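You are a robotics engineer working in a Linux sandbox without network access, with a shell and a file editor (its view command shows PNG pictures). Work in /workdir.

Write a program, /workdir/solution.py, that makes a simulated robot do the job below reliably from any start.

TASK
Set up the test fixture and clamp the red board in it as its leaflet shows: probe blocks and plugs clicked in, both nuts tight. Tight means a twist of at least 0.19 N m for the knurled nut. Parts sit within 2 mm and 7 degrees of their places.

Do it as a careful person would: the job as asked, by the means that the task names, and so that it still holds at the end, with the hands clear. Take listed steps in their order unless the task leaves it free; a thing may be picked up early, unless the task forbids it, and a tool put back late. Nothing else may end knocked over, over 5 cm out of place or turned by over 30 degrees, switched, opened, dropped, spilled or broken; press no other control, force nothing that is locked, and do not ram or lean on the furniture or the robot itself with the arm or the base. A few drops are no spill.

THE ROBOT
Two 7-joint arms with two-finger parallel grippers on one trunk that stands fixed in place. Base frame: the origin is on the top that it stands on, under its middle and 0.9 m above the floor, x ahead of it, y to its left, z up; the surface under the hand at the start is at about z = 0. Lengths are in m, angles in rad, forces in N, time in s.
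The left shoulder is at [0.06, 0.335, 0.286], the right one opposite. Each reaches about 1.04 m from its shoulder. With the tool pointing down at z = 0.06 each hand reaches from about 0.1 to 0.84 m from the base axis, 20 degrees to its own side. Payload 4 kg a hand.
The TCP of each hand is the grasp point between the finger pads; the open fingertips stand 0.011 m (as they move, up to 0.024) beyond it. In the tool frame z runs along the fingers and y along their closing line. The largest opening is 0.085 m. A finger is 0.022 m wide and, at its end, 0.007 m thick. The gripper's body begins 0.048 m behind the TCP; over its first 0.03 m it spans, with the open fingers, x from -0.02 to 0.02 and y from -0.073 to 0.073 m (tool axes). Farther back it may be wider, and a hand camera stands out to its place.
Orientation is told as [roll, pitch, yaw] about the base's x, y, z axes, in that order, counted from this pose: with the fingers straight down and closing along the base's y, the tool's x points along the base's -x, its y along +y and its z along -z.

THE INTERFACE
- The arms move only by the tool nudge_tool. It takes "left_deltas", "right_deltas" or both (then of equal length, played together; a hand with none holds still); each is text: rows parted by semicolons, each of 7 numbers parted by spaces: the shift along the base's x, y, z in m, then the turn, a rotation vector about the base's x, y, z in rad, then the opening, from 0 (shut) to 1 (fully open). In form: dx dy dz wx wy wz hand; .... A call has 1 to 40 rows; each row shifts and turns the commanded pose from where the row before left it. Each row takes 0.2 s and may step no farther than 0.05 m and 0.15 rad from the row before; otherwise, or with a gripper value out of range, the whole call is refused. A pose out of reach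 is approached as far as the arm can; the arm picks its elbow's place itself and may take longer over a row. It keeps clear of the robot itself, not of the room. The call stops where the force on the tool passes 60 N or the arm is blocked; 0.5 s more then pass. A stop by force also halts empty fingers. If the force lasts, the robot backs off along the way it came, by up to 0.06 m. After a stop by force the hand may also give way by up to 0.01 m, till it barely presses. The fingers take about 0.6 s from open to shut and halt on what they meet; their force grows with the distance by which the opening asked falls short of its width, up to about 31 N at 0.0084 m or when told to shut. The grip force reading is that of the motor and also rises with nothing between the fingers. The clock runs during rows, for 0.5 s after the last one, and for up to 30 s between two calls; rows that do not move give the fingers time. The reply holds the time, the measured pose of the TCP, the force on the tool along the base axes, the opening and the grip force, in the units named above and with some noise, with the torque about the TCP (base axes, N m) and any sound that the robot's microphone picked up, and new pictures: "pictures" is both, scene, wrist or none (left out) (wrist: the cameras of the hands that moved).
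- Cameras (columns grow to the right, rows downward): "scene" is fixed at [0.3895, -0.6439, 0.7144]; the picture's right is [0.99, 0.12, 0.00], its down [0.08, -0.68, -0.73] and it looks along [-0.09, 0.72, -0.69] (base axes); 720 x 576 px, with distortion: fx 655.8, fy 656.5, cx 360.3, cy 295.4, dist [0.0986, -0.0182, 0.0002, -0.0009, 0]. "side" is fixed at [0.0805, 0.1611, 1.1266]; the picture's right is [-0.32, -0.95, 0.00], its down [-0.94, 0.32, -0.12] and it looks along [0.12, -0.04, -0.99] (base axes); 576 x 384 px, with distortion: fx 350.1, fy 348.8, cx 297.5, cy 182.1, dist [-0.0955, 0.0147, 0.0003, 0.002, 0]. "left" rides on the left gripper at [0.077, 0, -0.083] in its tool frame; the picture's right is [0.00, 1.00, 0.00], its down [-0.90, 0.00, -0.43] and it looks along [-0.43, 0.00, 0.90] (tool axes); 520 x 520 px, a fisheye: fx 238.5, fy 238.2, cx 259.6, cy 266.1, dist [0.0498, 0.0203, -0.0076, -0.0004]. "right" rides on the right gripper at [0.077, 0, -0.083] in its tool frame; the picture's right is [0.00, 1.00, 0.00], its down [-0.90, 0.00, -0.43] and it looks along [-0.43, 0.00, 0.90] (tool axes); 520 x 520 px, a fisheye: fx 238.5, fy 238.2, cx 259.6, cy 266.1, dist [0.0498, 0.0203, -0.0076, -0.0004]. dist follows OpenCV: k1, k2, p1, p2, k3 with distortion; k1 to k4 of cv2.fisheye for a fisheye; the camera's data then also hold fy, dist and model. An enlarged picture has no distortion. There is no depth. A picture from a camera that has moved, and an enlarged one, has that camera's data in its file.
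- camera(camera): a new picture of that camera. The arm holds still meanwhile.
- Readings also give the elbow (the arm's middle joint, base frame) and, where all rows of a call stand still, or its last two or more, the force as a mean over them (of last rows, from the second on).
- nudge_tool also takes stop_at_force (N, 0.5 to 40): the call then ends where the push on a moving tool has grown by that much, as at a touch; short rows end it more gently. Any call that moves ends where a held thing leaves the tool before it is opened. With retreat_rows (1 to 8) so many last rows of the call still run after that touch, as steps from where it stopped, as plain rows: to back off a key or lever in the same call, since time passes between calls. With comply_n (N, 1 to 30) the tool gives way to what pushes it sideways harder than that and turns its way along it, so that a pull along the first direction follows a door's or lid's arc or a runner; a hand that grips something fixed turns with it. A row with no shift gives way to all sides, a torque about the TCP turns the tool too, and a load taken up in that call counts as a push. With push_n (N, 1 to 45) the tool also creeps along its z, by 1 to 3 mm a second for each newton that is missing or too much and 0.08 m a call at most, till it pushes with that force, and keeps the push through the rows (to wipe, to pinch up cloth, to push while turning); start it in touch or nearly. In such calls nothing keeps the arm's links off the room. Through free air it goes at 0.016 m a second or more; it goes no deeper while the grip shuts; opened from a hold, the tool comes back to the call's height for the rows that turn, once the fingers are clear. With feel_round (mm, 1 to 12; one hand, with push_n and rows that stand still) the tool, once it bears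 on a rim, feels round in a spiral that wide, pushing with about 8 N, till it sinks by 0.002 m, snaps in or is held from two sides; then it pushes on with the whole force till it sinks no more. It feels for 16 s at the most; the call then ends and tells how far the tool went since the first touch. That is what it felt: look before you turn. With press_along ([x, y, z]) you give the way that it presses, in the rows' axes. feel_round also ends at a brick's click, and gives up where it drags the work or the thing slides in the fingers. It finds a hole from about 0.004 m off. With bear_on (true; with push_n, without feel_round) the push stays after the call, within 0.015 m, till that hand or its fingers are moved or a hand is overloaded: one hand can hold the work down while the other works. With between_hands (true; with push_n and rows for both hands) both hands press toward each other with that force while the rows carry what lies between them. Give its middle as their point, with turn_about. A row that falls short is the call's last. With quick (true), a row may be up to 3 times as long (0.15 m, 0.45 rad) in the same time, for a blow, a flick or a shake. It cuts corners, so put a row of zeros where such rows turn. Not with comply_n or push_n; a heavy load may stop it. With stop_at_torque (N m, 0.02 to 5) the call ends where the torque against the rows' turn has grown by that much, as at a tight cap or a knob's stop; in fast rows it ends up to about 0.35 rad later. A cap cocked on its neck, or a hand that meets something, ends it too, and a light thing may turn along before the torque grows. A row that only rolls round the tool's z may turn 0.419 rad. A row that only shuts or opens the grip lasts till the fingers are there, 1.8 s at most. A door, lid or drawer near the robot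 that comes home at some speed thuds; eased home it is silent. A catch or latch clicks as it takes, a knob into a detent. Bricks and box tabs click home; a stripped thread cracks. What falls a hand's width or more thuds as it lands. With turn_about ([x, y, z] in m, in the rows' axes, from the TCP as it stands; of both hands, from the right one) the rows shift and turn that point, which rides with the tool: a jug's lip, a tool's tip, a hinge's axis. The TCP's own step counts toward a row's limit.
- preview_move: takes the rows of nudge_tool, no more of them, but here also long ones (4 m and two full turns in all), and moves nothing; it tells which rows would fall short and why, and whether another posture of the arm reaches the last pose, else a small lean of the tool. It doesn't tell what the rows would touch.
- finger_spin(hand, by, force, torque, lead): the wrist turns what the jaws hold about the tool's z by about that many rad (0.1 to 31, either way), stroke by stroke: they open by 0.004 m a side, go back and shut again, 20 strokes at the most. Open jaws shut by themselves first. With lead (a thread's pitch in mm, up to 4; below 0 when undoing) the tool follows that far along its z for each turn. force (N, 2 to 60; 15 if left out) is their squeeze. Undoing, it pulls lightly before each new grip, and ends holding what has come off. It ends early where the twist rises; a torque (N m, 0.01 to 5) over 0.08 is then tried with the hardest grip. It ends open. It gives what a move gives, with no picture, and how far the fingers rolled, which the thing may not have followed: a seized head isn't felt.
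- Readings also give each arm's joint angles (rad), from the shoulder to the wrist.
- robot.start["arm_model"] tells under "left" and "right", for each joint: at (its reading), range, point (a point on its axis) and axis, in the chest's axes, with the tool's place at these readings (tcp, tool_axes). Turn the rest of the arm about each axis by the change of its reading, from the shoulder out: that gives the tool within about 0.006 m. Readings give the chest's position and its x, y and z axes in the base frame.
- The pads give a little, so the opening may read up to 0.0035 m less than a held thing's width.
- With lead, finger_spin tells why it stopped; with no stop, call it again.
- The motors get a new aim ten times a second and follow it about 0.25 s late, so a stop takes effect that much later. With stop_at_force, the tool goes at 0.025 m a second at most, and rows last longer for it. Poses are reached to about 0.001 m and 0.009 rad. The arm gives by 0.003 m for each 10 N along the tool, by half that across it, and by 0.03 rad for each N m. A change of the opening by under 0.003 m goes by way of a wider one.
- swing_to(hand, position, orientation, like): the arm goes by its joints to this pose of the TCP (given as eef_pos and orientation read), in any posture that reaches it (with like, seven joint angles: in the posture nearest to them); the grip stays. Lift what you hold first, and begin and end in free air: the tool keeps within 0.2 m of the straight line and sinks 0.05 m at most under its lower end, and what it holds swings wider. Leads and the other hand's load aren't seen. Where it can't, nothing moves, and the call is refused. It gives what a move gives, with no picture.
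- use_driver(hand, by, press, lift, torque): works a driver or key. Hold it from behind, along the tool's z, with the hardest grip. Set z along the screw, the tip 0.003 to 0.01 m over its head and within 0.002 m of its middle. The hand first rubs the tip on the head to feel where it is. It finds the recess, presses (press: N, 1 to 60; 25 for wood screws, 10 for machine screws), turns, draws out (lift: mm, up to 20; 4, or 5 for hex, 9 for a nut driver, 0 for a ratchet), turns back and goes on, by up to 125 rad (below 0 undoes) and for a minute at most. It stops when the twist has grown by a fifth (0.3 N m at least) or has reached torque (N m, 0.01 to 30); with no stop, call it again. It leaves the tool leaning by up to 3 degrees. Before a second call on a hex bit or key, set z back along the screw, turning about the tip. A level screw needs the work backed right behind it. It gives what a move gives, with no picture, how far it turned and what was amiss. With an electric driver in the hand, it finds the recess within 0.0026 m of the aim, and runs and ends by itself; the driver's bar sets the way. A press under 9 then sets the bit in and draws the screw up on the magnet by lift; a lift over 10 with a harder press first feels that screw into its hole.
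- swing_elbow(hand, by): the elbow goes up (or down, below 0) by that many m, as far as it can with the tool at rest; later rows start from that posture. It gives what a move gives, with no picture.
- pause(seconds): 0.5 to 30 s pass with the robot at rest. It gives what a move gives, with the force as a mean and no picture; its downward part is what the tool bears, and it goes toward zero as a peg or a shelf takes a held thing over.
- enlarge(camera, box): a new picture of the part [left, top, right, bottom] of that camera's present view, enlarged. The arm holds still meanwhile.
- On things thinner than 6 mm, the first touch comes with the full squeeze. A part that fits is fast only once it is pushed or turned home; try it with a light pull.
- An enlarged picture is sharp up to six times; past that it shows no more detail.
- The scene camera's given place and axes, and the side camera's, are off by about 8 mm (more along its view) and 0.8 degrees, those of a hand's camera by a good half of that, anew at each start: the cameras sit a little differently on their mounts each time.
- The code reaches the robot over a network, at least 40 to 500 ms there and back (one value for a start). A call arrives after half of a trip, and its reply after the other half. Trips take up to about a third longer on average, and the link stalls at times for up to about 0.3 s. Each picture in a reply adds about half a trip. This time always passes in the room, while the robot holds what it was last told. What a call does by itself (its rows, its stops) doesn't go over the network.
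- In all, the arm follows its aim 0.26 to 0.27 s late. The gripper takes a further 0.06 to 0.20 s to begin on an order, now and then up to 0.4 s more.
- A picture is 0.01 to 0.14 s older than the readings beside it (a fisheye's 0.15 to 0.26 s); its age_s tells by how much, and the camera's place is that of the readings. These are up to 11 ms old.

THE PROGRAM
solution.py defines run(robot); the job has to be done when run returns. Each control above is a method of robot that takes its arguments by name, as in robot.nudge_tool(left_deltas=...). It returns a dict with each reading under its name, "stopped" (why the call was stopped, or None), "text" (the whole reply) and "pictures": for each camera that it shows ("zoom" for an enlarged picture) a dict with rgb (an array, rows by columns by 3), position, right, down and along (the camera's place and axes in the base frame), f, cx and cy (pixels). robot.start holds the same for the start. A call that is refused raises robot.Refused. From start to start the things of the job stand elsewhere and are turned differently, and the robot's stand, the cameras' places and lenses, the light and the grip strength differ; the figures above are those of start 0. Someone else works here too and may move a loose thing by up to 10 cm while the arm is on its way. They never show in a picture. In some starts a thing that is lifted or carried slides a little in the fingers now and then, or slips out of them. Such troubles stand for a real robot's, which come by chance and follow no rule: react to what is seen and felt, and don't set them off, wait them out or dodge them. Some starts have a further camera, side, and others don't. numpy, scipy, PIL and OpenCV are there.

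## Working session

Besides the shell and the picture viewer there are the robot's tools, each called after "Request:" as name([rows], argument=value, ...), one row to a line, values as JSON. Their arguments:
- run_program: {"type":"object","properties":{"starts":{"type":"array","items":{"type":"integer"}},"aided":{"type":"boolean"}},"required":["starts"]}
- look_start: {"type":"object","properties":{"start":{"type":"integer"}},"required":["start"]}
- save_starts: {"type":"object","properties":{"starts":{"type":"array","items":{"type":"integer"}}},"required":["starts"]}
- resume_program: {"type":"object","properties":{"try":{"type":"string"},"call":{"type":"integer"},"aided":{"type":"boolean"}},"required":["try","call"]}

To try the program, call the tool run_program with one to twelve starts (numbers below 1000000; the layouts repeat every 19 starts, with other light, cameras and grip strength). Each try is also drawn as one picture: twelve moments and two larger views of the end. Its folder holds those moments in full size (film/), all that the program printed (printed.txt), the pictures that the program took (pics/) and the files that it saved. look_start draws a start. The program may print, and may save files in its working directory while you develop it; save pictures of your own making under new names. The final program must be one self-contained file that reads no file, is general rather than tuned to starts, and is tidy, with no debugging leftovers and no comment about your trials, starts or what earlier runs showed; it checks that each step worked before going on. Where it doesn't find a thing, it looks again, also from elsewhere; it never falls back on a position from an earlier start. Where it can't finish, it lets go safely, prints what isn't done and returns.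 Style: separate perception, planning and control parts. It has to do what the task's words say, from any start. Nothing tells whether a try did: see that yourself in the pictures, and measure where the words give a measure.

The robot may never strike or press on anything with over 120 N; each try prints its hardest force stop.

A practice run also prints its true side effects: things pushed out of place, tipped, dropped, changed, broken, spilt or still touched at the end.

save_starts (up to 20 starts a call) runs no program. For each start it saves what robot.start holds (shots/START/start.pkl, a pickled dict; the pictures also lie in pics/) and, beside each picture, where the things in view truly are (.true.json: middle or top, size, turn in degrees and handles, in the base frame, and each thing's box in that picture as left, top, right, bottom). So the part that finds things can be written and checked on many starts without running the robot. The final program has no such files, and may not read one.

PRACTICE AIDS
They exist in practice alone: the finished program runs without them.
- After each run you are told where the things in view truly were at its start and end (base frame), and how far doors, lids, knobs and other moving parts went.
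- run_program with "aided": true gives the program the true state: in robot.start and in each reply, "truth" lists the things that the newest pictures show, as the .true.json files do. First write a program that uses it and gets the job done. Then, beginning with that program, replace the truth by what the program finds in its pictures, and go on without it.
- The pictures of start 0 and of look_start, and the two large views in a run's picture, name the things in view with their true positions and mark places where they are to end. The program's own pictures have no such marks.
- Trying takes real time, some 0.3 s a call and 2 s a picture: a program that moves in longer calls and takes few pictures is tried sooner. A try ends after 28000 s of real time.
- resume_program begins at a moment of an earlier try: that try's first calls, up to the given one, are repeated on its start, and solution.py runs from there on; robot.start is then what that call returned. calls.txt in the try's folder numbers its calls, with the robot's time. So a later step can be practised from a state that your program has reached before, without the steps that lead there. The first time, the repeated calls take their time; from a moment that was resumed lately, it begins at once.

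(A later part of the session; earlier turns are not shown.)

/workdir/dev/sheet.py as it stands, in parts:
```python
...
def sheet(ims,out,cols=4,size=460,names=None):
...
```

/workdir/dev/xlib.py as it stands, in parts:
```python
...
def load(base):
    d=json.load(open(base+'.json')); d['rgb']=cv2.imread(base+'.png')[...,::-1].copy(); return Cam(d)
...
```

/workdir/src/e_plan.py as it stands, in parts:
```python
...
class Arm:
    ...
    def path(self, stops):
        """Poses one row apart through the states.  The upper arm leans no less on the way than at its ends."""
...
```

```bash
cd /workdir; cat src/e_plan.py
```

```text
# ======================================================================================================================
# Planning: the arm's reach, room for the hand, grips and routes
# ======================================================================================================================

UPPER_ARM, FOREARM, HAND = 0.4208, 0.3143, 0.3095
FULL_OPENING, HALF_PAD, PAD_LENGTH = 0.085, 0.011, 0.036
PLAY_TO_TAKE, PLAY_TO_LEAVE = 9 * MM, 5 * MM
HOVER, STANDOFF = 0.05, 0.012
ROW_SHIFT, ROW_TURN = 0.04, 0.13
TOOL_DOWN = np.diag([1.0, -1.0, -1.0])
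CAMERA = frame([0.077, 0, -0.083], turn(-0.4462 * Y) @ turn(Z * np.pi / 2))
BENCH = Shape(boxes=[(0, 0, -500, 0, 5000, 5000)], pitch=5000)
MAST = Shape(rounds=[(0, 0, 0, 110, 72), (-30, 0, 0, 800, 45)], pitch=50)
OWN_BASE, OTHER_BASE = (Shape(rounds=[(0, 0, 0, 220, 48), (0, 0, 220, top, 62)], pitch=50) for top in (340, 450))
LINKS = [Shape(rounds=[(0, 0, -50, length / MM + 50, 55)], pitch=50) for length in (UPPER_ARM, FOREARM, HAND)]
HAND_BULK = Shape(rounds=[(0, 0, -170, 25, 105)], pitch=50)


def fingertip(width):
    """How far the fingertips stand beyond the TCP at this opening."""
    return np.sqrt(0.0575 ** 2 - (width / 2 - 0.0055) ** 2) - 0.033


def fingers(width):
    """The pieces of the gripper that stand in its own camera's view, in the tool's frame."""
    half, tip = width / 2 / MM, fingertip(width) / MM
    return Shape(boxes=[(0, 0, -100, -48, 42, 150)]
                 + [(0, a * (half + 6.5), tip - 43, tip, 22.5, 13.5) for a in SIDES]
                 + [(0, a * (half + 16), -70, tip - 37, 40, 40) for a in SIDES], pitch=50)


def hand_balls(width, held=None):
    """Balls that fill the hand and what it holds, in the tool's frame: rows of x, y, z, radius and the wanted margin."""
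    half, tip = width / 2 / MM, fingertip(width) / MM
    balls = [(0, 0, -68, 22, 12), (-38, 0, -97, 19, 15), (52, 0, -100, 19, 15), (83, 0, -97, 22, 15)]
    balls += [(0, 0, z, 40, 18) for z in (-125, -165, -205)] + [(0, 0, z, 53, 20) for z in (-260, -310)]
    for a in SIDES:
        balls += [(x, a * (half + 3.5), tip - back, 3.5, 1.5) for x in (-7.5, 0, 7.5) for back in (3.5, 10)]
        balls += [(x, a * (half + 6.5), tip - back, 6.5, 3) for x in (-5, 5) for back in (12, 20, 28, 36)]
        balls += [(x, a * (half + 18), tip - 50, 13, 5) for x in (-4, 4)]
        balls += [(0, a * (half / 2 + 35), -52, 18, 10), (0, a * 48, -77, 21, 12), (60, a * 26, -150, 23, 15)]
    balls = np.array(balls) * MM
    if held is None:
        return balls
    shape, in_hand = held
    points = apply(in_hand, shape.points[::max(1, len(shape.points) // 40)])
    return np.vstack([balls, np.c_[points, np.tile([0, 0.015], (len(points), 1))]])


def carried(poses, points):
    """The points of the tool's frame at each of the poses."""
    return points @ poses[:, :3, :3].transpose(0, 2, 1) + poses[:, None, :3, 3]


def room(solids, centres, radii, margins):
    """The least clearance of each set of balls from the solids, as a share of the wanted margin."""
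    clearance = np.full(centres.shape[:-1], np.inf)
    for shape, pose in solids:
        near = np.linalg.norm(centres - apply(pose, shape.middle), axis=-1) < shape.reach + radii + 3 * margins
        if near.any():
            distance = shape.distance(apply(inverse(pose), centres[near])) - np.broadcast_to(radii, near.shape)[near]
            clearance[near] = np.minimum(clearance[near], distance)
    return (clearance / margins).min(-1)


class Arm:
    """An arm with its elbow up.  Its state is its wrist's pan, radius and height, and the tool's lean (two) and spin."""

    # The hard and the comfortable range of the upper arm's lift, the elbow's bend and the wrist's twist, bend and roll.
    LIMITS = np.array([(0.04, 0.25, 1.6, 2.0), (0.22, 0.55, 2.3, 2.48), (-2.0, -1.3, 1.3, 2.0), (0.12, 0.4, 1.75, 1.98),
                       (-2.9, -2.5, 2.5, 2.9)]).T

    def __init__(self, shoulder):
        self.shoulder = shoulder

    def joints(self, poses):
        """The pan, and the five angles that LIMITS lists, for each of the poses."""
        wrist = poses[:, :3, 3] - HAND * poses[:, :3, 2] - self.shoulder
        pan = heading(wrist)
        bend = np.arccos(np.clip(((wrist ** 2).sum(1) - UPPER_ARM ** 2 - FOREARM ** 2) / (2 * UPPER_ARM * FOREARM), -1, 1))
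        lift = (np.arctan2(np.hypot(wrist[:, 0], wrist[:, 1]), wrist[:, 2])
                - np.arctan2(FOREARM * np.sin(bend), UPPER_ARM + FOREARM * np.cos(bend)))
        tool = Rotation.from_euler("ZY", np.c_[pan, lift + bend]).inv().as_matrix() @ poses[:, :3, :3]
        return pan, np.c_[lift, bend, heading(tool[:, :, 2]), np.arccos(np.clip(tool[:, 2, 2], -1, 1)),
                          np.arctan2(-tool[:, 2, 1], tool[:, 2, 0])]

    def strain(self, poses):
        """How far the joints leave their comfortable range: 1 is the hard limit."""
        angles = self.joints(poses)[1]
        lowest, low, high, highest = self.LIMITS
        return np.maximum((low - angles) / (low - lowest), (angles - high) / (highest - high)).clip(0).max(1)

    def elbows(self, poses):
        pan, angles = self.joints(poses)
        lift = angles[:, 0]
        return self.shoulder + UPPER_ARM * np.c_[np.sin(lift) * np.cos(pan), np.sin(lift) * np.sin(pan), np.cos(lift)]

    def solids(self, pose, elbow=None):
        """This arm as an obstacle to the other one."""
        elbow = self.elbows(pose[None])[0] if elbow is None else elbow
        points = [self.shoulder, elbow, apply(pose, -HAND * Z), pose[:3, 3]]
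        return [(HAND_BULK, pose)] + [(link, frame(a, turn_onto(Z, unit(b - a))))
                                      for link, a, b in zip(LINKS, points, points[1:])]

    def room(self, poses, balls, solids):
        elbows, wrists = self.elbows(poses)[:, None], carried(poses, -HAND * Z[None])
        shares = np.array([0.25, 0.5, 0.75])[:, None]
        links = np.hstack([elbows + shares * 0.7 * (self.shoulder - elbows), elbows, elbows + shares * (wrists - elbows)])
        sizes = np.vstack([balls[:, 3:], np.tile([0.055, 0.05], (links.shape[1], 1))])
        return room(solids, np.hstack([carried(poses, balls[:, :3]), links]), *sizes.T)

    def cost(self, poses, balls, solids):
        """The cost of standing at each of the poses: infinite where the arm cannot or the hand has no room."""
        strain = self.strain(poses)
        cost = np.where(strain < 1, strain ** 2, np.inf)
        if (strain < 1).any():
            free = self.room(poses[strain < 1], balls, solids)
            cost[strain < 1] += np.where(free > 0.15, 2 * (1 - free).clip(0) ** 2, np.inf)
        return cost

    def state(self, pose):
        wrist = apply(pose, -HAND * Z) - self.shoulder
        rotation = turn(-heading(wrist) * Z) @ pose[:3, :3]
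        lean = turn_onto(-Z, rotation[:, 2])
        return np.r_[heading(wrist), np.hypot(*wrist[:2]), wrist[2], turn_vector(lean)[:2], heading(lean.T @ rotation[:, 0])]

    def poses(self, states):
        pan, radius, height, lean_x, lean_y, spin = states.T
        poses = np.tile(np.eye(4), (len(states), 1, 1))
        poses[:, :3, :3] = (Rotation.from_rotvec(np.outer(pan, Z)) * Rotation.from_rotvec(np.c_[lean_x, lean_y, 0 * pan])
                            * Rotation.from_rotvec(np.outer(spin, Z))).as_matrix() @ TOOL_DOWN
        poses[:, :3, 3] = self.shoulder + np.c_[radius * np.cos(pan), radius * np.sin(pan), height] + HAND * poses[:, :3, 2]
        return poses

    def path(self, stops):
        """Poses one row apart through the states.  The upper arm leans no less on the way than at its ends."""
        stops = np.array(stops)
        states = np.vstack([np.linspace(a, b, 25) for a, b in zip(stops, stops[1:])])
        lift = min(self.LIMITS[1, 0], *self.joints(self.poses(stops[[0, -1]]))[1][:, 0])
        farthest = max(0.715, *np.hypot(*stops[[0, -1], 1:3].T))
        rise = states[:, 2] - UPPER_ARM * np.cos(lift)
        states[:, 1] = np.clip(states[:, 1], UPPER_ARM * np.sin(lift) + np.sqrt((FOREARM ** 2 - rise ** 2).clip(0)),
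                               np.sqrt(farthest ** 2 - states[:, 2] ** 2))
        poses = self.poses(states)
        shifts = np.linalg.norm(np.diff(poses[:, :3, 3], axis=0), axis=1)
        turns = Rotation.from_matrix(poses[1:, :3, :3] @ poses[:-1, :3, :3].transpose(0, 2, 1)).magnitude()
        rows = np.r_[0, np.cumsum(np.maximum(shifts / ROW_SHIFT, turns / ROW_TURN) + 1e-9)]
        marks = np.linspace(0, rows[-1], int(rows[-1]) + 2)[1:]
        return self.poses(np.array([np.interp(marks, rows, column) for column in states.T]).T)

    def route(self, start, goal, balls, solids):
        """The cheapest way up, across and down from the start to the goal, or None."""
        best, least = None, np.inf
        balls = np.c_[balls[:, :4], balls[:, 4].clip(0.025)]
        tight = self.room(np.array([start, goal]), balls, solids)
        for height, detour in itertools.product((0, 0.1, 0.135, 0.17, 0.21, 0.27, 0.34), (False, True)):
            up, down = (self.state(shifted(pose, Z * max(0.025 * (1 - min(free, 1)), height - pose[2, 3])))
                        for pose, free in zip((start, goal), tight))
            across = [np.r_[up[0], 0.42, up[2:]], np.r_[down[0], 0.42, down[2:]]] if detour else []
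            poses = self.path([self.state(start), up, *across, down, self.state(goal)])
            between = (poses + np.vstack([start[None], poses[:-1]])) / 2
            free = self.room(np.vstack([poses, between]), balls, solids)
            cost = 0.03 * len(poses) + 3 * ((1 - free).clip(0) ** 2).sum() + (self.strain(poses) ** 2).mean()
            if free.min() >= min(0.3, *tight) - 0.05 and cost < least:
                best, least = poses, cost
        return best


def equals(kind, pose):
    """The poses in which a part of this kind lies as it does in the given one."""
    return np.array([pose @ frame(rotation=turn(Z * 2 * np.pi * k / kind.yaws)) for k in range(kind.yaws)])


@dataclass
class Grip:
    """The tool's pose in the part's frame, the width between the pads, and how poor the grip is.

    short is how far above its seat the part has to be let go, because the fingers reach so far down on it.
    """
    tool: np.ndarray
    width: float
    cost: float
    short: float


def pad_place(kind, across, back, span, floors):
    """Where the fingertips cover most of the part's hold and stay above the floors, which are (up, level) pairs.

    Returns the middle of the fingertips' edge and the share of the hold that the pads cover.
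    """
    foot, top = np.array(kind.hold[:2]) * MM
    sideways = unit(across - across[2] * Z + 1e-9 * back)
    hold = np.array([u * sideways + z * Z for u in np.linspace(-span / 2, span / 2, 7) for z in np.linspace(foot, top, 9)])
    offsets = np.array([0.0]) if kind is NUT and back[2] > 0.99 else np.arange(-5, 6) * 2 * MM
    tips = hold.mean(0) + np.outer(offsets, across)
    depths = [(tips @ up - HALF_PAD * abs(across @ up) - level) / (back @ up) for up, level in floors]
    tips -= np.outer(np.min(depths, axis=0), back)
    away = hold - tips[:, None]
    shares = (np.clip((HALF_PAD - np.abs(away @ across)) / (3 * MM), 0, 1) * np.clip(away @ back / (3 * MM), 0, 1)).mean(1)
    best = np.argmax(shares - 4 * np.abs(offsets))
    return tips[best], shares[best]


def grips(kind, pose, goal, seating):
    """The grips by which a part can be taken from its pose and be seated, or else be laid down, as in the goal."""
    length, width = np.array(kind.hold[2:]) * MM
    ups = pose[2, :3], goal[2, :3]
    short = 4 * MM if seating and kind in (PIN, POST) and ups[0][2] < 0.7 else 0
    floors = [(up, (kind.shape.hull @ up).min() + 1.2 * MM) for up in ups]
    if seating or ups[0][2] > 0.7:
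        floors.append((Z, kind.floor * MM - short))
    if kind.round:
        first = heading(ups[0]) + np.pi / 2
        closings = [(turn(Z * (first + k * np.pi / 12)) @ X, width, 0, 0) for k in range(24)]
    else:
        closings = [(a * Y, width, min(length, 16 * MM), 0) for a in SIDES]
        closings += [(a * X, length, min(width, 16 * MM), 0.3) for a in SIDES if kind is not PLATE]
    for closing, thickness, span, cost in closings:
        if abs(closing @ ups[0]) > (0.45 if abs(ups[0][2]) > 0.8 else 0.2) or abs(closing @ ups[1]) > 0.2:
            continue
        for lean in np.radians(np.arange(-180, 180, 9)):
            back = turn(closing * lean) @ Z
            leans = np.arccos(np.clip([back @ up for up in ups], -1, 1))
            if leans.max() < 1.12:
                across = np.cross(back, closing)
                tip, share = pad_place(kind, across, back, span, floors)
                if share > 0.2:
                    tool = frame(tip + fingertip(thickness) * back, np.array([across, closing, -back]).T)
                    flaws = 0.6 * leans[0] ** 2 + 1.2 * leans[1] ** 2 + 2 * (1 - share) ** 2
                    yield Grip(tool, thickness, cost + flaws, short)


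@dataclass
class Transfer:
    """How an arm takes a part from where it lies to a goal."""
    grip: Grip
    pick: np.ndarray
    goal: np.ndarray
    cost: float


def stop_cost(arm, poses, width, rise, solids):
    """The cost of coming down from the height rise to each of the poses, with the fingers opened to this width."""
    above = poses.copy()
    above[:, 2, 3] += rise
    strain = arm.strain(above)
    return arm.cost(poses, hand_balls(width), solids) + np.where(strain < 1, 0.5 * strain ** 2, np.inf)


def plan_transfer(arm, kind, pose, goals, solids, seating):
    """The cheapest transfer of a part from its pose to one of the goals, which differ by yaw and place only, or None.

    A nut is seated with the tool in line with it, so that the wrist can turn it.
    """
    in_line = seating and kind is NUT
    choices = [grip for grip in grips(kind, pose, goals[0], seating) if not in_line or grip.tool[2, 2] < -0.999]
    picks = np.array([pose @ grip.tool for grip in choices])
    costs = np.array([grip.cost for grip in choices])
    for width in {grip.width for grip in choices}:
        same = np.array([grip.width == width for grip in choices])
        costs[same] += stop_cost(arm, picks[same], width + PLAY_TO_TAKE, HOVER, solids)
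    best, rise = None, max(0.025, kind.entry * MM + STANDOFF)
    for k in np.argsort(costs):
        if costs[k] >= (best.cost if best else np.inf):
            break
        grip = choices[k]
        places = goals @ shifted(grip.tool, grip.short * Z)
        totals = costs[k] + stop_cost(arm, places, grip.width + PLAY_TO_LEAVE, rise, solids)
        totals += 0.03 * np.abs(arm.joints(places)[1][:, 4] - arm.joints(picks[[k]])[1][0, 4])
        if totals.min() < (best.cost if best else np.inf):
            best = Transfer(grip, picks[k], goals[totals.argmin()], totals.min())
    return best


def viewpoints(arm, target, distance, solids):
    """Tool poses whose camera looks straight at the target from this distance, and their costs."""
    leans = [0 * Z] + [size * turn(Z * k * np.pi / 4) @ X for size in (0.3, 0.6, 0.85) for k in range(8)]
    poses, costs = [], []
    for lean, k in itertools.product(leans, range(12)):
        rotation = turn(lean) @ turn(Z * k * np.pi / 6) @ TOOL_DOWN
        sight = rotation @ CAMERA[:3, 2]
        if sight[2] < -0.6:
            poses.append(frame(target - distance * sight - rotation @ CAMERA[:3, 3], rotation))
            costs.append(0.5 * lean @ lean)
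    poses = np.array(poses)
    costs = costs + arm.cost(poses, hand_balls(FULL_OPENING), solids)
    return poses[np.isfinite(costs)], costs[np.isfinite(costs)]
```

```bash
cd /workdir; cat src/f_control.py src/g_job.py
```

```text
# ======================================================================================================================
# Control: one hand, its fingers and its camera
# ======================================================================================================================

class Trouble(Exception):
    """A step did not go as planned."""


class Hand:
    """One arm with its gripper and its camera.  held is the (shape, pose in the tool's frame) that it carries."""

    def __init__(self, robot, side):
        self.robot, self.side = robot, side
        first, second = robot.start["arm_model"][side]["point"][:2]
        self.arm = Arm(np.array(robot.start["chest position"]) + [first[0], first[1], second[2]])
        self.lens = View(robot.start["pictures"][side])
        self.offset = (self.lens.given @ inverse(CAMERA))[:3, 3] - robot.start[f"{side}_eef_pos"]
        self.read(robot.start)
        self.mount, self.calibrated = np.eye(4), False
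        self.opening, self.held = FULL_OPENING, None

    def read(self, reply):
        rotation = Rotation.from_euler("xyz", reply[f"{self.side}_orientation"]).as_matrix() @ np.diag([-1, 1, -1])
        self.pose = frame(reply[f"{self.side}_eef_pos"] + self.offset, rotation)
        self.elbow = np.array(reply[f"{self.side}_elbow"])
        self.width = reply[f"{self.side}_grip_width"]
        self.reply = reply
        return reply

    def balls(self):
        return hand_balls(self.width, self.held)

    def solids(self):
        return self.arm.solids(self.pose, self.elbow)

    def play(self, poses, still=0, **options):
        """Moves through the poses, one row each, and then stands still for some rows.  Tells whether it got there."""
        steps = [np.r_[b[:3, 3] - a[:3, 3], turn_vector(b[:3, :3] @ a[:3, :3].T)] for a, b in zip([self.pose, *poses], poses)]
        rows = [" ".join(f"{v:.5f}" for v in (*step, self.opening / FULL_OPENING)) for step in steps + [np.zeros(6)] * still]
        for first in range(0, len(rows), 40):
            reply = self.read(self.robot.nudge_tool(**{f"{self.side}_deltas": "; ".join(rows[first:first + 40])}, **options))
            if reply["stopped"] or "out of reach" in reply["text"]:
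                return False
        return True

    def line(self, goal, pace=ROW_SHIFT):
        """Poses one row apart on the straight line to the goal."""
        shift, swing = goal[:3, 3] - self.pose[:3, 3], turn_vector(goal[:3, :3] @ self.pose[:3, :3].T)
        count = 1 + int(max(np.linalg.norm(shift) / pace, np.linalg.norm(swing) / ROW_TURN))
        return [frame(self.pose[:3, 3] + shift * k / count, turn(swing * k / count) @ self.pose[:3, :3])
                for k in range(1, count + 1)]

    def go(self, goal, pace=ROW_SHIFT, still=2, **options):
        return self.play(self.line(goal, pace), still, **options)

    def settle(self, goal, **options):
        """Goes slowly to the goal, and tries again where the joints' friction leaves it well off."""
        for _ in range(3):
            if not self.go(goal, 0.01, **options):
                return False
            distance, angle = gap(self.pose, goal)
            if distance < 1.6 * MM and angle < 0.012:
                break
        return True

    def grip(self, opening):
        self.opening = opening
        self.play([], still=1)

    def press(self, force, feel=None):
        """Pushes straight down with this force, feeling round for an opening within that many millimetres."""
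        options = {"feel_round": feel} if feel else {}
        self.play([], still=5, push_n=force, press_along=[0, 0, -1], **options)

    def look(self, points, cover=()):
        """An enlarged picture of the region that holds the points."""
        self.lens.pose = self.pose @ CAMERA @ self.mount
        pixels, size = self.lens.project(points), len(self.lens.rgb)
        half = np.clip(np.ptp(pixels, axis=0).max() / 2, size / 12, size / 2.5)
        middle = np.clip((pixels.min(0) + pixels.max(0)) / 2, half, size - half)
        box = [int(v) for v in (*(middle - half), *(middle + half))]
        view = View(self.robot.enlarge(camera=self.side, box=box)["pictures"]["zoom"], self.mount, cover)
        self.pose = view.given @ inverse(CAMERA)
        view.cover.append((fingers(self.width), self.pose))
        return view


# ======================================================================================================================
# The job
# ======================================================================================================================

class Job:
    def __init__(self, robot):
        self.robot = robot
        self.hands = [Hand(robot, side) for side in ("left", "right")]
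        self.parts = leaflet_steps()
        self.fixture = None
        self.clutter = []
        self.last_hand = None

    # ---- what stands where

    def other(self, hand):
        return self.hands[hand is self.hands[0]]

    def seat(self, part):
        return self.fixture @ frame(np.array(part.seat) * MM)

    def things(self, but=None):
        """The fixture and the parts as (shape, pose) pairs."""
        return [(FIXTURE, self.fixture)] + [(part.kind.shape, self.seat(part) if part.seated else part.pose)
                                            for part in self.parts if part is not but and part.pose is not None]

    def solids(self, hand, but=None):
        """All that the hand's arm has to keep clear of, except for the other arm's links, which can make way."""
        bases = [(OWN_BASE if h is hand else OTHER_BASE, frame(h.arm.shoulder * [1, 1, 0])) for h in self.hands]
        return [(BENCH, np.eye(4)), (MAST, np.eye(4))] + bases + self.clutter + self.things(but)

    def cover(self, but=None):
        return [(shape, pose) for shape, pose in self.things(but)[1:]]

    # ---- moving about

    def travel(self, hand, goal, but=None):
        """Takes the hand to the goal by a clear route, after the other arm has made way."""
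        way = hand.arm.route(hand.pose, goal, hand.balls(), self.solids(hand, but))
        if way is None:
            raise Trouble(f"no clear route for the {hand.side} hand")
        self.make_way(hand, way, 0.05)
        self.last_hand = hand
        if not hand.play(way, still=2):
            raise Trouble(f"the {hand.side} hand was stopped on its way")

    def make_way(self, busy, way, margin):
        """Parks the idle arm, unless it keeps the margin from the busy arm at all poses of the way already."""
        def free(solids):
            return min(0.14, 0.05 * busy.arm.room(way, balls, solids).min())

        idle, balls = self.other(busy), busy.balls()
        balls[:, 4] = 0.05
        present = free(idle.solids())
        if present >= margin:
            return
        now = idle.arm.state(idle.pose)
        pans = np.sign(idle.arm.shoulder[1]) * np.arange(-0.6, 1.6, 0.15)
        parks = idle.arm.poses(np.array([(pan, 0.42, 0.3 + HAND - idle.arm.shoulder[2], 0, 0, np.clip(now[5], -1.6, 1.6))
                                         for pan in pans]))
        gains = np.array([free(idle.arm.solids(park)) for park in parks]) - present - 0.01 * np.abs(pans - now[0])
        for k in np.argsort(-gains)[:(gains > 0.005).sum()]:
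            route = idle.arm.route(idle.pose, parks[k], idle.balls(), self.solids(idle) + busy.solids())
            if route is not None and idle.play(route):
                return

    def calibrate(self, hand):
        """Looks at the fixture from several sides, to learn how the hand's camera sits on its mount."""
        hand.opening = FULL_OPENING
        target, views, taken = apply(self.fixture, 0.03 * Z), [], []
        for distance in (0.33, 0.24, 0.3, 0.24, 0.27):
            poses, costs = viewpoints(hand.arm, target, distance, self.solids(hand))
            spins = hand.arm.joints(poses)[1][:, 4]
            costs = costs + 0.1 * np.abs(spins - hand.arm.joints(hand.pose[None])[1][0, 4])
            if taken:
                costs -= [min(1.1, *(gap(pose, before)[1] for before in taken)) for pose in poses]
            taken.append(poses[costs.argmin()])
            self.travel(hand, taken[-1])
            views.append(hand.look(around(FIXTURE, self.fixture, 0.01), self.cover()))
        hand.mount, self.fixture, count = calibrate(views, self.fixture)
        hand.calibrated = True

    # ---- one part

    def plan(self, part):
        goals = equals(part.kind, self.seat(part))
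        plans = [(hand, plan_transfer(hand.arm, part.kind, part.pose, goals, self.solids(hand, part), True))
                 for hand in self.hands]
        plans = [(hand, transfer) for hand, transfer in plans if transfer]
        if not plans:
            raise Trouble("no grip")
        return min(plans, key=lambda plan: plan[1].cost + 0.25 * (plan[0] is not self.last_hand))

    def measure(self, hand, part, transfer):
        """Looks at a loose part from beside and from above its grip."""
        hover = shifted(transfer.pick, HOVER * Z)
        hand.opening, views = transfer.grip.width + PLAY_TO_TAKE, []
        ways = np.array([turn(Z * k * np.pi / 6) @ X for k in range(12)])
        asides = np.array([shifted(hover, 0.02 * Z + 0.07 * way) for way in ways])
        costs = hand.arm.cost(asides, hand_balls(hand.opening), self.solids(hand)) + (ways @ hover[:3, 0]).clip(0)
        for pose in (asides[costs.argmin()], hover):
            self.travel(hand, pose)
            views.append(hand.look(around(part.kind.shape, part.pose, 0.015), self.things(part)))
        return fit_loose(views, part.kind, part.pose, 8 * MM)

    def take(self, hand, part, grip):
        pick = part.pose @ grip.tool
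        hand.go(shifted(pick, 0.025 * Z), 0.02)
        if not hand.settle(pick, stop_at_force=6):
            raise Trouble("the fingers met something")
        hand.grip(0)
        if abs(hand.width - grip.width) > 4 * MM:
            raise Trouble("the fingers missed it")
        off = apply(inverse(hand.pose), pick[:3, 3]) * [1, 0, 1]
        hand.held = part.kind.shape, shifted(inverse(grip.tool), off)

    def aim(self, hand, part, goal):
        """The tool's pose in which the held part is at the goal, which is given in the fixture's frame."""
        shape, in_hand = hand.held
        wide = hand.look(around(shape, self.seat(part), 0.06), self.cover(part) + [(shape, hand.pose @ in_hand)])
        seen = fit_fixture([wide], self.fixture, 2 * MM).pose
        bias = (seen @ goal)[2, 3] - goal[2, 3]
        close = hand.look(around(shape, hand.pose @ in_hand, 0.01), self.things(part))
        held = fit_held(close, part.kind, shifted(hand.pose @ in_hand, bias * Z), hand.pose).pose
        self.fixture = frame(seen[:3, 3] * [1, 1, 0], turn(heading(seen[:3, 0]) * Z))
        return seen @ goal @ inverse(held) @ hand.pose

    def seat_part(self, hand, part, transfer):
        kind = part.kind
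        goal = inverse(self.fixture) @ shifted(transfer.goal, transfer.grip.short * Z)
        entry = kind.entry * MM - transfer.grip.short
        self.travel(hand, shifted(self.fixture @ goal @ inverse(hand.held[1]), (entry + STANDOFF) * Z), part)
        home = self.aim(hand, part, goal)
        hand.settle(shifted(home, (entry + 3 * MM) * Z))
        hand.press(kind.push, 3)
        self.depth = (hand.pose[:3, 3] - home[:3, 3])
        if kind is NUT:
            for _ in range(5):
                hand.read(self.robot.finger_spin(hand=hand.side, by=31, lead=1, torque=0.3))
                if "twist" in hand.reply["text"]:
                    break
        else:
            hand.grip(transfer.grip.width + PLAY_TO_LEAVE)
        hand.held, hand.opening = None, transfer.grip.width + PLAY_TO_LEAVE
        part.seated = True
        hand.go(shifted(hand.pose, 0.04 * Z), 0.02)
        view = hand.look(around(kind.shape, self.seat(part), 0.02), self.things(part))
        return refine([view], kind.shape, self.fixture @ goal, np.array([0.0005, 0.0005, 0.003, 0.02, 0.02, 0]), 2 * MM)

    def fit(self, part):
        hand, transfer = self.plan(part)
        if not hand.calibrated:
            self.calibrate(hand)
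            hand, transfer = self.plan(part)
        self.make_way(hand, np.array([transfer.pick, transfer.goal @ transfer.grip.tool]), 0.1)
        part.pose = self.measure(hand, part, transfer).pose
        self.take(hand, part, transfer.grip)
        self.seat_part(hand, part, transfer)

    def work(self):
        for part in self.parts:
            if not part.seated:
                self.fit(part)


def run(robot):
    job = Job(robot)
    job.survey()
    job.work()
```

```bash
cd /workdir; cat dev/hooks.py dev/hooks_now.py dev/lib.py dev/sheet.py tr.py
```

```text
"""development hooks, exec'd after the program: logging, overlays, checkpoints, truth-based survey"""
import time,pickle,re,sys,os,json,traceback
sys.path[:0]=['/workdir/dev','/workdir']
np.set_printoptions(precision=2,suppress=True,linewidth=170)
_out=open('out.txt','w',buffering=1); _t0=time.time(); _S={'n':0,'t':0,'k':0}
def log(*a): print(f"[{_S['n']} {_S['t']:.0f}s]",*a,file=_out)
def mm(v): return np.round(np.asarray(v)*1000,1)
def dpose(a,b): return f"{mm(a[:3,3]-b[:3,3])} {np.round(np.degrees(turn_vector(a[:3,:3]@b[:3,:3].T)),1)}"
_plain=re.compile(r"^(t|(left|right)_(eef_pos|orientation|contact_force|torque|grip_width|gripper_force|joint angles|elbow|mean force)|chest \w+|(left|right) joints allow.*):")
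class Spy:
    def __init__(s,r): s.r=r; s.start=r.start; s.Refused=r.Refused; s.truth=r.start.get('truth')
    def __getattr__(s,name):
        f=getattr(s.r,name)
        def call(**kw):
            _S['n']+=1
            r=f(**kw); _S['t']=r.get('t',_S['t'])
            if r.get('truth'): s.truth=r['truth']
            if name!='enlarge':
                side=kw.get('hand') or ('left' if 'left_deltas' in kw else 'right')
                extra=[l for l in r['text'].split('\n') if not _plain.match(l)]
                o={k:v for k,v in kw.items() if 'deltas' not in k}
                if VERBOSE or extra or r['stopped']:
                    n=kw.get(side+'_deltas','').count(';')+1
                    log('   ',name[:6],side[0],n,o or '',mm(r.get(side+'_eef_pos',0)),'F',r.get(side+'_contact_force'),'w',r.get(side+'_grip_width'),*( [r.get(side+'_joint angles')] if n>6 or extra else []),' | '.join(extra).replace('; the commanded pose is now the measured one',''))
            return r
        return call
def overlay(tag,views,shape,pose):
    for v in views:
        im=np.clip((v.rgb/255.)**0.7*270,0,255).astype(np.uint8)
        for u in Outline(v,shape,pose).pixels: cv2.circle(im,(int(u[0]*16),int(u[1]*16)),14,(0,255,0),-1,cv2.LINE_AA,4)
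        _S['k']+=1; cv2.imwrite(f"o{_S['k']:03d}_{tag}.jpg",im[...,::-1])
def wrap(owner,name,after=None,before=None):
    f=owner[name] if isinstance(owner,dict) else getattr(owner,name)
    def g(*a,**k):
        if before: before(*a,**k)
        r=f(*a,**k)
        if after: after(r,*a,**k)
        return r
    if isinstance(owner,dict): owner[name]=g
    else: setattr(owner,name,g)
G=globals()
exec(open('/workdir/dev/hooks_now.py').read())
VERBOSE=False
wrap(G,'fit_loose',lambda r,views,kind,pose,reach:(log('loose',round(r.score,2),r.count,dpose(r.pose,pose)),overlay('loose',views,kind.shape,r.pose)))
wrap(G,'fit_held',lambda r,view,kind,pose,tool:(log('held',round(r.score,2),r.count,dpose(inverse(tool)@r.pose,inverse(tool)@pose)),overlay('held',[view],kind.shape,r.pose)))
wrap(G,'fit_fixture',lambda r,views,pose,reach:(log('fixture',round(r.score,2),r.count,dpose(r.pose,pose)),overlay('fix',views,FIXTURE,r.pose)))
wrap(G,'calibrate',lambda r,views,f:(log('calib',mm(r[0][:3,3]),mm(turn_vector(r[0][:3,:3])),dpose(r[1],f),r[2]),[(setattr(v,'pose',v.given@r[0]),log('  view',round((q:=refine([v],FIXTURE,r[1],np.array([.002,.002,.002,.005,.005,.01]))).score,2),dpose(q.pose,r[1]))) for v in views],overlay('cal',views,FIXTURE,r[1])))
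wrap(Job,'plan',lambda r,job,part:log('PLAN',part.name,r[0].side,round(r[1].cost,2),'lean',round(np.degrees(np.arccos(-r[1].grip.tool[2,2]))),'w',mm(r[1].grip.width)))
wrap(Job,'seat_part',lambda r,job,hand,part,tr:log('SEATED',part.name,'depth',mm(job.depth),'check',round(r.score,2),mm(r.pose[:3,3]-job.seat(part)[:3,3]),f'real {time.time()-_t0:.0f}'))
def checkpoint(job,part):
    keep={k:v for k,v in job.__dict__.items() if k not in('robot','hands','parts','last_hand','solids')}
    hands=[{k:v for k,v in h.__dict__.items() if k in('mount','calibrated','opening')} for h in job.hands]
    pickle.dump(dict(keep=keep,hands=hands,parts=[(p.pose,p.seated) for p in job.parts],start=_S['start']),open(f"ck{_S['n']}.pkl",'wb')); log('CHECKPOINT',part.name)
def _plainclutter(job): return job
wrap(Job,'fit',before=checkpoint)
KN={'plug':PLUG,'nut':NUT,'pin':PIN,'plate':PLATE,'block':BLOCK,'board':BOARD,'sleeve':SLEEVE,'post':POST}
def tpose(t,shape):
    R=turn(Z*np.radians(t['yaw'])); return shape.resting(R,*t['centre'][:2],t['foot_top_z'][0]+(0.005 if t['tilt'] else 0))
def survey0(job):
    os.chdir('/workdir'); from tr import truth; T=truth(0); os.chdir(_cwd)
    F=[t for t in T if 'fixture' in t['name']][0]; job.fixture=frame([*F['centre'][:2],0],turn(Z*np.radians(F['yaw'])))
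    order={'red':0.499,'yellow':0.242,'blue':0.213,'orange':0.078}
    for p in job.parts:
        c=[t for t in T if KN.get(t['name'].split()[-1]) is p.kind and (p.kind is not BLOCK or t['centre'][0]==order[p.colour])]
        if c: T.remove(c[0]); p.pose=tpose(c[0],p.kind.shape)
    job.parts[-1].pose=frame([0.176,-0.139,0],turn(Z*np.radians(-60)))
_cwd=os.getcwd()
LEAF=Shape(boxes=[(0,150,-6,0,421,300)],pitch=50); BIN=Shape(boxes=[(0,0,0,130,170,250)],pitch=50)
def run(robot):
    spy=Spy(robot)
    if 'arm_model' not in robot.start or robot.start['t']>0:
        ck=pickle.load(open(RESUME,'rb')); _S['n']=int(re.findall(r'ck(\d+)',RESUME)[0]); now=robot.start; spy.start=ck['start']
        job=Job(spy); job.__dict__.update(ck['keep']); r=robot.pause(seconds=0.5); _S['n']+=1
        for h,d in zip(job.hands,ck['hands']): h.__dict__.update(d); h.read(r)
        for p,(pose,seated) in zip(job.parts,ck['parts']): p.pose,p.seated=pose,seated
    else:
        job=Job(spy); survey0(job)
    _S['start']=spy.start
    clutter=[(LEAF,frame([0.577,0.098,0],turn(Z*np.radians(-87.5))@turn(X*np.pi/3))),(BIN,frame([0.43,-0.42,0]))]
    job.solids=lambda hand,but=None,f=job.solids: f(hand,but)+clutter
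    job.__dict__.pop('x',None)
    try: job.work()
    except Exception: log(traceback.format_exc())

def _b(h,*a,**k): _S['before']=h.pose
wrap(Hand,'look',lambda r,h,*a,**k: log('look',h.side,dpose(h.pose,_S['before']),mm(turn_vector(h.pose[:3,:3]@_S['before'][:3,:3].T)),h.reply[h.side+'_orientation']),_b)
"""loads the src files into one namespace (development only)"""
import glob,sys
sys.path[:0]=['/workdir/dev','/workdir']
for _f in sorted(glob.glob('/workdir/src/*.py')): exec(compile(open(_f).read(),_f,'exec'))
import cv2,numpy as np
def sheet(ims,out,cols=4,size=460,names=None):
    L=[]
    for i,im in enumerate(ims):
        im=np.ascontiguousarray(im[...,::-1]); s=size/max(im.shape[:2]); im=cv2.resize(im,None,fx=s,fy=s,interpolation=cv2.INTER_AREA if s<1 else cv2.INTER_CUBIC)
        t=np.zeros((size,size,3),np.uint8); t[:im.shape[0],:im.shape[1]]=im[:size,:size]
        if names: cv2.putText(t,str(names[i]),(4,16),0,0.5,(0,255,0),1)
        L.append(t)
    while len(L)%cols: L.append(L[0]*0)
    cv2.imwrite(out,np.vstack([np.hstack(L[i:i+cols]) for i in range(0,len(L),cols)]))
import json,glob,pickle,numpy as np
def truth(s):
    T={}
    for f in glob.glob(f'shots/{s}/pics/*.true.json'):
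        for t in json.load(open(f))['things']:
            T[(t['name'],tuple(t['centre']))]=t
    return sorted(T.values(),key=lambda t:t['name'])
if __name__=='__main__':
  for s in range(19):
    d=pickle.load(open(f'shots/{s}/start.pkl','rb'))
    print('==',s,'L',d['left_eef_pos'],'R',d['right_eef_pos'],'sh',np.round(np.array(d['arm_model']['left']['point'][0])+d['chest position'],3),np.round(np.array(d['arm_model']['right']['point'][0])+d['chest position'],3))
    print('; '.join(f"{t['name'].split()[-1]} {int(t['centre'][0]*1000)},{int(t['centre'][1]*1000)},{int(t['centre'][2]*1000)}"+(f" y{int(t['yaw'])}" if t['name'].split()[-1] in('fixture','board','plate') else '')+(f" TILT{t['tilt']}" if t['tilt'] else '') for t in truth(s)))
```

View /workdir/start0/pics/000_scene.png

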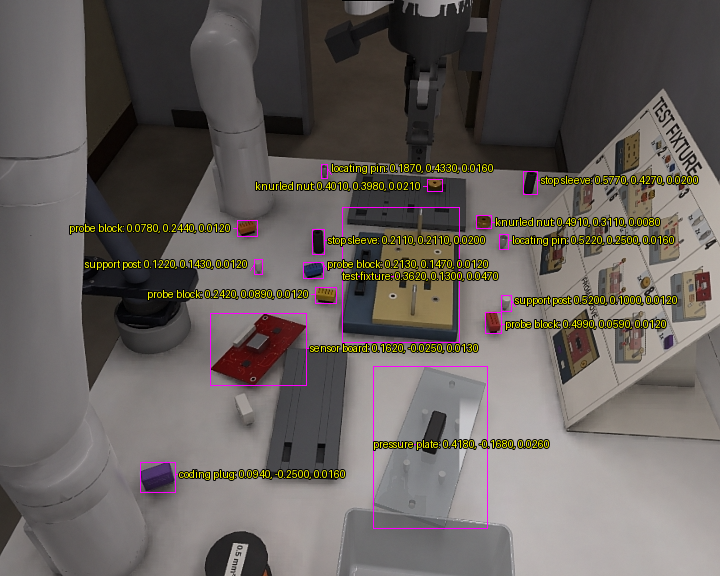

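```bash
cd /workdir; python3 tr.py | cut -c1-520; ls shots/0 shots/0/pics; ls runs/011_start0 | head -20
```

```text
== 0 L [0.4171, 0.529, 0.2819] R [0.3754, -0.0238, 0.3577] sh [0.06  0.33  0.158] [ 0.06  -0.33   0.158]
plug 94,-250,16; nut 491,311,8; nut 401,398,21; pin 187,433,16; pin 522,250,16; plate 418,-168,26 y-104; block 499,59,12; block 242,89,12; block 213,147,12; block 78,244,12; board 162,-25,13 y-114 TILT9; sleeve 211,211,20; sleeve 577,427,20; post 520,100,12; post 122,143,12; fixture 362,130,47 y-90
== 1 L [0.4205, 0.5454, 0.3394] R [0.3722, 0.0558, 0.3421] sh [0.06  0.33  0.158] [ 0.06  -0.33   0.158]
plug 125,109,16; nut 351,354,8; nut 230,347,8; pin 144,298,16; pin 442,230,16; plate 511,-49,26 y-179; block 407,554,12; block 520,410,12; block 130,371,12; block 498,480,12; board 265,-8,20 y-90; sleeve 175,254,20; sleeve 462,190,20; post 136,488,12; post 194,528,12; fixture 309,199,47 y-95
== 2 L [0.4028, 0.5533, 0.3288] R [0.4527, 0.0811, 0.2781] sh [0.06  0.33  0.158] [ 0.06  -0.33   0.158]
plug 159,-45,16; nut 449,462,8; nut 169,167,8; pin 504,161,16; pin 379,486,16; plate 587,-190,26 y-177; block 505,245,12; block 115,178,12; block 515,302,12; block 158,262,12; board 148,34,7 y173; sleeve 178,349,20; sleeve 519,355,20; post 118,378,12; post 118,228,12; fixture 362,130,47 y-90
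== 3 L [0.4526, 0.4938, 0.302] R [0.3762, 0.0044, 0.357] sh [0.06  0.33  0.158] [ 0.06  -0.33   0.158]
plug 92,-107,16; nut 230,477,8; nut 376,500,21; pin 474,247,16; pin 498,470,16; plate 504,-103,26 y-176; block 512,540,12; block 364,360,12; block 347,561,12; block 494,301,12; board 260,9,20 y108; sleeve 463,568,20; sleeve 148,262,20; post 141,508,12; post 478,354,12; fixture 321,224,47 y15
== 4 L [0.491, 0.5062, 0.2827] R [0.3751, 0.028, 0.3464] sh [0.06  0.33  0.158] [ 0.06  -0.33   0.158]
plug 168,-156,16; nut 447,365,21; nut 188,102,8; pin 552,444,16; pin 568,331,16; plate 476,-120,26 y81; block 187,437,12; block 523,343,12; block 201,281,12; block 92,186,12; board 160,-15,7 y-97; sleeve 281,453,20; sleeve 355,-34,20; post 230,191,12; post 482,80,12; fixture 362,130,47 y-90
== 5 L [0.4409, 0.5936, 0.2644] R [0.4514, 0.0892, 0.3066] sh [0.06  0.33  0.158] [ 0.06  -0.33   0.158]
plug 70,133,16; nut 286,569,8; nut 247,221,8; pin 241,267,16; pin 237,347,16; plate 455,-35,26 y-58; block 504,322,12; block 175,358,12; block 174,123,12; block 546,520,12; board 281,2,20 y-95; sleeve 194,301,20; sleeve 502,222,20; post 533,180,12; post 192,588,12; fixture 362,230,47 y-90
== 6 L [0.3847, 0.3839, 0.3044] R [0.3762, 0.0098, 0.2516] sh [0.06  0.33  0.158] [ 0.06  -0.33   0.158]
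plug 95,-124,16; nut 221,132,8; nut 378,459,21; pin 566,395,16; pin 473,415,6 TILT90; plate 436,-145,26 y56; block 483,197,12; block 450,278,12; block 142,117,12; block 504,152,12; board 166,-7,14 y-48 TILT6; sleeve 191,359,20; sleeve 144,247,20; post 169,468,12; post 377,289,12; fixture 362,130,47 y-90
== 7 L [0.4565, 0.4722, 0.277] R [0.3756, -0.0204, 0.3164] sh [0.06  0.33  0.157] [ 0.06  -0.33   0.157]
plug 405,-104,16; nut 146,371,8; nut 122,276,8; pin 431,125,16; pin -2,195,16; plate 430,-251,26 y4; block 450,389,12; block 430,204,12; block 396,414,12; block 170,285,12; board 134,153,7 y99; sleeve 455,337,20; sleeve 95,-73,20; post 462,247,12; post 432,-58,12; fixture 312,80,47 y-90
== 8 L [0.4576, 0.4948, 0.2796] R [0.3735, 0.0461, 0.3484] sh [0.06  0.33  0.157] [ 0.06  -0.33   0.157]
plug 482,-19,16; nut 499,176,8; nut 415,336,20 TILT21; pin 530,250,16; pin 538,434,16; plate 411,-184,26 y-111; block 520,315,12; block 100,396,12; block 484,256,12; block 76,194,12; board 183,168,7 y-27; sleeve 315,465,20; sleeve 507,103,20; post 130,354,12; post 354,405,16 TILT9; fixture 362,130,47 y-90
== 9 L [0.4315, 0.4659, 0.2839] R [0.3763, -0.0012, 0.3333] sh [0.06  0.33  0.158] [ 0.06  -0.33   0.158]
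plug 268,-275,16; nut 174,141,8; nut 234,269,8; pin 176,197,16; pin 260,473,16; plate 426,-165,26 y-97; block 157,336,12; block 184,410,12; block 485,41,12; block 495,372,12; board 229,-68,16 y15 TILT7; sleeve 232,123,20; sleeve 483,208,20; post 133,244,12; post 406,254,6 TILT90; fixture 362,130,47 y-90
== 10 L [0.0647, 0.8012, 0.2987] R [0.3741, 0.0409, 0.3427] sh [0.06  0.33  0.157] [ 0.06  -0.33   0.157]
plug 149,306,16; nut 403,602,8; nut 195,757,8; pin 100,571,16; pin 50,685,16; plate 324,193,26 y-85; block 77,745,12; block 443,698,12; block 168,428,12; block -4,614,12; board 160,192,20 y79; sleeve 466,647,20; sleeve 13,564,20; post 115,531,12; post 390,771,12; fixture 328,454,47 y-90
== 11 L [0.4519, 0.4465, 0.3207] R [0.3761, -0.0105, 0.2629] sh [0.06  0.33  0.158] [ 0.06  -0.33   0.158]
plug 98,-156,16; nut 442,119,8; nut 129,164,8; pin 187,104,16; pin 172,201,16; plate 478,-211,26 y-28; block 521,374,12; block 464,271,12; block 136,286,12; block 187,146,12; board 215,-158,20 y-90; sleeve 446,186,20; sleeve 286,226,20; post 94,91,12; post 213,218,12; fixture 312,80,47 y-90
== 12 L [0.4481, 0.6249, 0.2492] R [0.3747, 0.0341, 0.3198] sh [0.06  0.33  0.158] [ 0.06  -0.33   0.158]
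plug 219,8,16; nut 266,332,21; nut 387,426,21; pin 539,138,16; pin 183,301,16; plate 441,-141,26 y102; block 170,256,12; block 499,280,12; block 229,97,12; block 187,166,12; board 211,-98,20 y104; sleeve 219,238,20; sleeve 493,119,20; post 543,197,12; post 537,234,12; fixture 362,130,47 y-90
== 13 L [0.4267, 0.4594, 0.3163] R [0.3738, 0.0419, 0.2573] sh [0.06  0.33  0.158] [ 0.06  -0.33   0.158]
plug 121,-169,16; nut 172,517,8; nut 208,415,8; pin 479,306,16; pin 128,241,16; plate 449,-39,26 y-90; block 497,500,12; block 516,544,12; block 227,212,12; block 267,561,12; board 146,101,7 y12; sleeve 513,374,20; sleeve 210,258,20; post 146,326,12; post 250,301,12; fixture 362,230,47 y-90
== 14 L [0.3815, 0.5046, 0.321] R [0.3762, 0.0098, 0.2865] sh [0.06  0.33  0.158] [ 0.06  -0.33   0.158]
plug 213,8,16; nut 216,482,8; nut 490,537,8; pin 248,85,16; pin 149,391,16; plate 488,-67,26 y97; block 527,477,12; block 191,401,12; block 227,257,12; block 156,247,12; board 356,24,20 y-96; sleeve 187,327,20; sleeve 338,571,20; post 117,469,12; post 528,401,12; fixture 362,230,47 y-90
== 15 L [0.4693, 0.557, 0.2489] R [0.3743, 0.0392, 0.2765] sh [0.06  0.33  0.158] [ 0.06  -0.33   0.158]
plug 69,-69,16; nut 175,381,8; nut 263,417,21; pin 190,266,16; pin 515,333,16; plate 433,-114,26 y103; block 120,232,12; block 212,183,12; block 214,110,12; block 350,457,12; board 184,19,7 y-14; sleeve 491,89,20; sleeve 472,465,20; post 483,210,12; post 139,140,12; fixture 362,130,47 y-90
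== 16 L [0.4273, 0.6193, 0.2625] R [0.3711, 0.0614, 0.2549] sh [0.06  0.33  0.157] [ 0.06  -0.33   0.157]
plug 466,94,16; nut 202,428,8; nut 359,396,21; pin 451,263,16; pin 540,511,16; plate 497,-77,26 y-15; block 428,307,12; block 133,445,12; block 445,142,12; block 585,511,12; board 150,-128,20 y89; sleeve 219,367,20; sleeve 371,580,20; post 297,335,12; post 401,345,12; fixture 290,192,47 y92
== 17 L [0.4019, 0.4811, 0.343] R [0.3755, 0.0265, 0.301] sh [0.06  0.33  0.158] [ 0.06  -0.33   0.158]
plug 227,169,16; nut 459,568,8; nut 297,579,8; pin 160,452,16; pin 486,332,16; plate 481,-38,26 y-160; block 218,434,12; block 214,263,12; block 123,568,12; block 502,286,12; board 206,-81,19 y-88 TILT17; sleeve 135,328,20; sleeve 200,367,20; post 251,273,12; post 482,70,12; fixture 362,230,47 y-90
== 18 L [0.0646, 0.8015, 0.2649] R [0.3761, 0.009, 0.3457] sh [0.06  0.33  0.158] [ 0.06  -0.33   0.158]
plug 231,17,16; nut 304,682,21; nut 275,783,8; pin 352,782,16; pin 221,767,16; plate 323,111,26 y-84; block 47,706,12; block 375,437,12; block 89,682,12; block 118,613,12; board 68,477,7 y173; sleeve 99,749,20; sleeve 37,645,20; post 154,772,12; post 252,261,12; fixture 262,430,47 y-90
shots/0:
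pics
start.pkl

shots/0/pics:
000_left.json
000_left.png
000_left.true.json
000_right.json
000_right.png
000_right.true.json
000_scene.json
000_scene.png
000_scene.true.json
000_side.json
000_side.png
000_side.true.json
calls.txt
ck202.pkl
ck218.pkl
ck235.pkl
ck251.pkl
ck272.pkl
ck287.pkl
film
film.png
o001_loose.jpg
o002_loose.jpg
o003_fix.jpg
o004_held.jpg
o005_loose.jpg
o006_loose.jpg
o007_fix.jpg
o008_held.jpg
o009_loose.jpg
o010_loose.jpg
o011_fix.jpg
```

Request:
look_start(start=3)

```text
t: 0.0
left_eef_pos: [0.4526, 0.4938, 0.302]
left_orientation: [0.0, 0.0, 0.0]
left_contact_force: [-0.1, 0.0, -0.1]
left_torque: [-0.02, 0.0, -0.04]
left_grip_width: 0.0852
left_gripper_force: 0.0
left_joint angles: [0.03, 0.312, 0.588, 1.545, -0.176, 1.339, -2.564]
left_elbow: [0.1936, 0.3349, 0.6849]
right_eef_pos: [0.3762, 0.0044, 0.357]
right_orientation: [0.0, 0.0, 0.0]
right_contact_force: [0.1, 0.3, -0.2]
right_torque: [0.02, -0.02, -0.03]
right_grip_width: 0.0851
right_gripper_force: 0.0
right_joint angles: [0.84, 0.354, 0.044, 1.262, -0.016, 1.525, 2.344]
right_elbow: [0.163, -0.2239, 0.6783]
chest position: [0.0001, -0.0, 0.286]
chest axes: [[1.0, -0.0002, 0.0], [0.0002, 1.0, 0.0], [0.0, 0.0, 1.0]]
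pictures: runs/012_start3/pics/000_scene.png, runs/012_start3/pics/000_right.png, runs/012_start3/pics/000_left.png, runs/012_start3/pics/000_side.png
```

View /workdir/runs/012_start3/pics/000_scene.png

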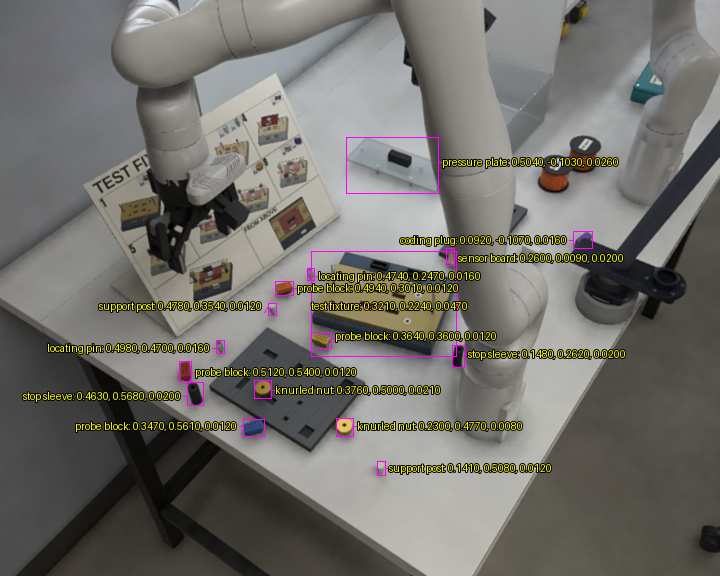

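```bash
cd /workdir; python3 - <<'E'
import json
d=json.load(open('shots/3/pics/000_scene.true.json'))
print(d.keys())
for k,v in d.items():
    if k!='things': print(k,v)
print([t for t in d['things'] if 'fixture' in t['name']])
print(d['things'][0])
E
```

```text
dict_keys(['time_s', 'things'])
time_s 0.0
[{'name': 'test fixture', 'centre': [0.321, 0.224, 0.047], 'size': [0.22, 0.17, 0.095], 'yaw': 15.0, 'tilt': 0, 'foot_top_z': [0.0, 0.095], 'box': [311, 251, 456, 356]}]
{'name': 'test fixture', 'centre': [0.321, 0.224, 0.047], 'size': [0.22, 0.17, 0.095], 'yaw': 15.0, 'tilt': 0, 'foot_top_z': [0.0, 0.095], 'box': [311, 251, 456, 356]}
```

```bash
cd /workdir; python3 - <<'E'
import sys; sys.path.insert(0,'dev')
from sheet import sheet
import pickle
ims=[];names=[]
for s in (0,10,18,7):
    d=pickle.load(open(f'shots/{s}/start.pkl','rb'))
    for k in ('scene','side','right'):
        if k in d['pictures']: ims.append(d['pictures'][k]['rgb']); names.append(f'{s} {k}')
sheet(ims,'pics/env.jpg',4,480,names)
E
```

```text
(no output)
```

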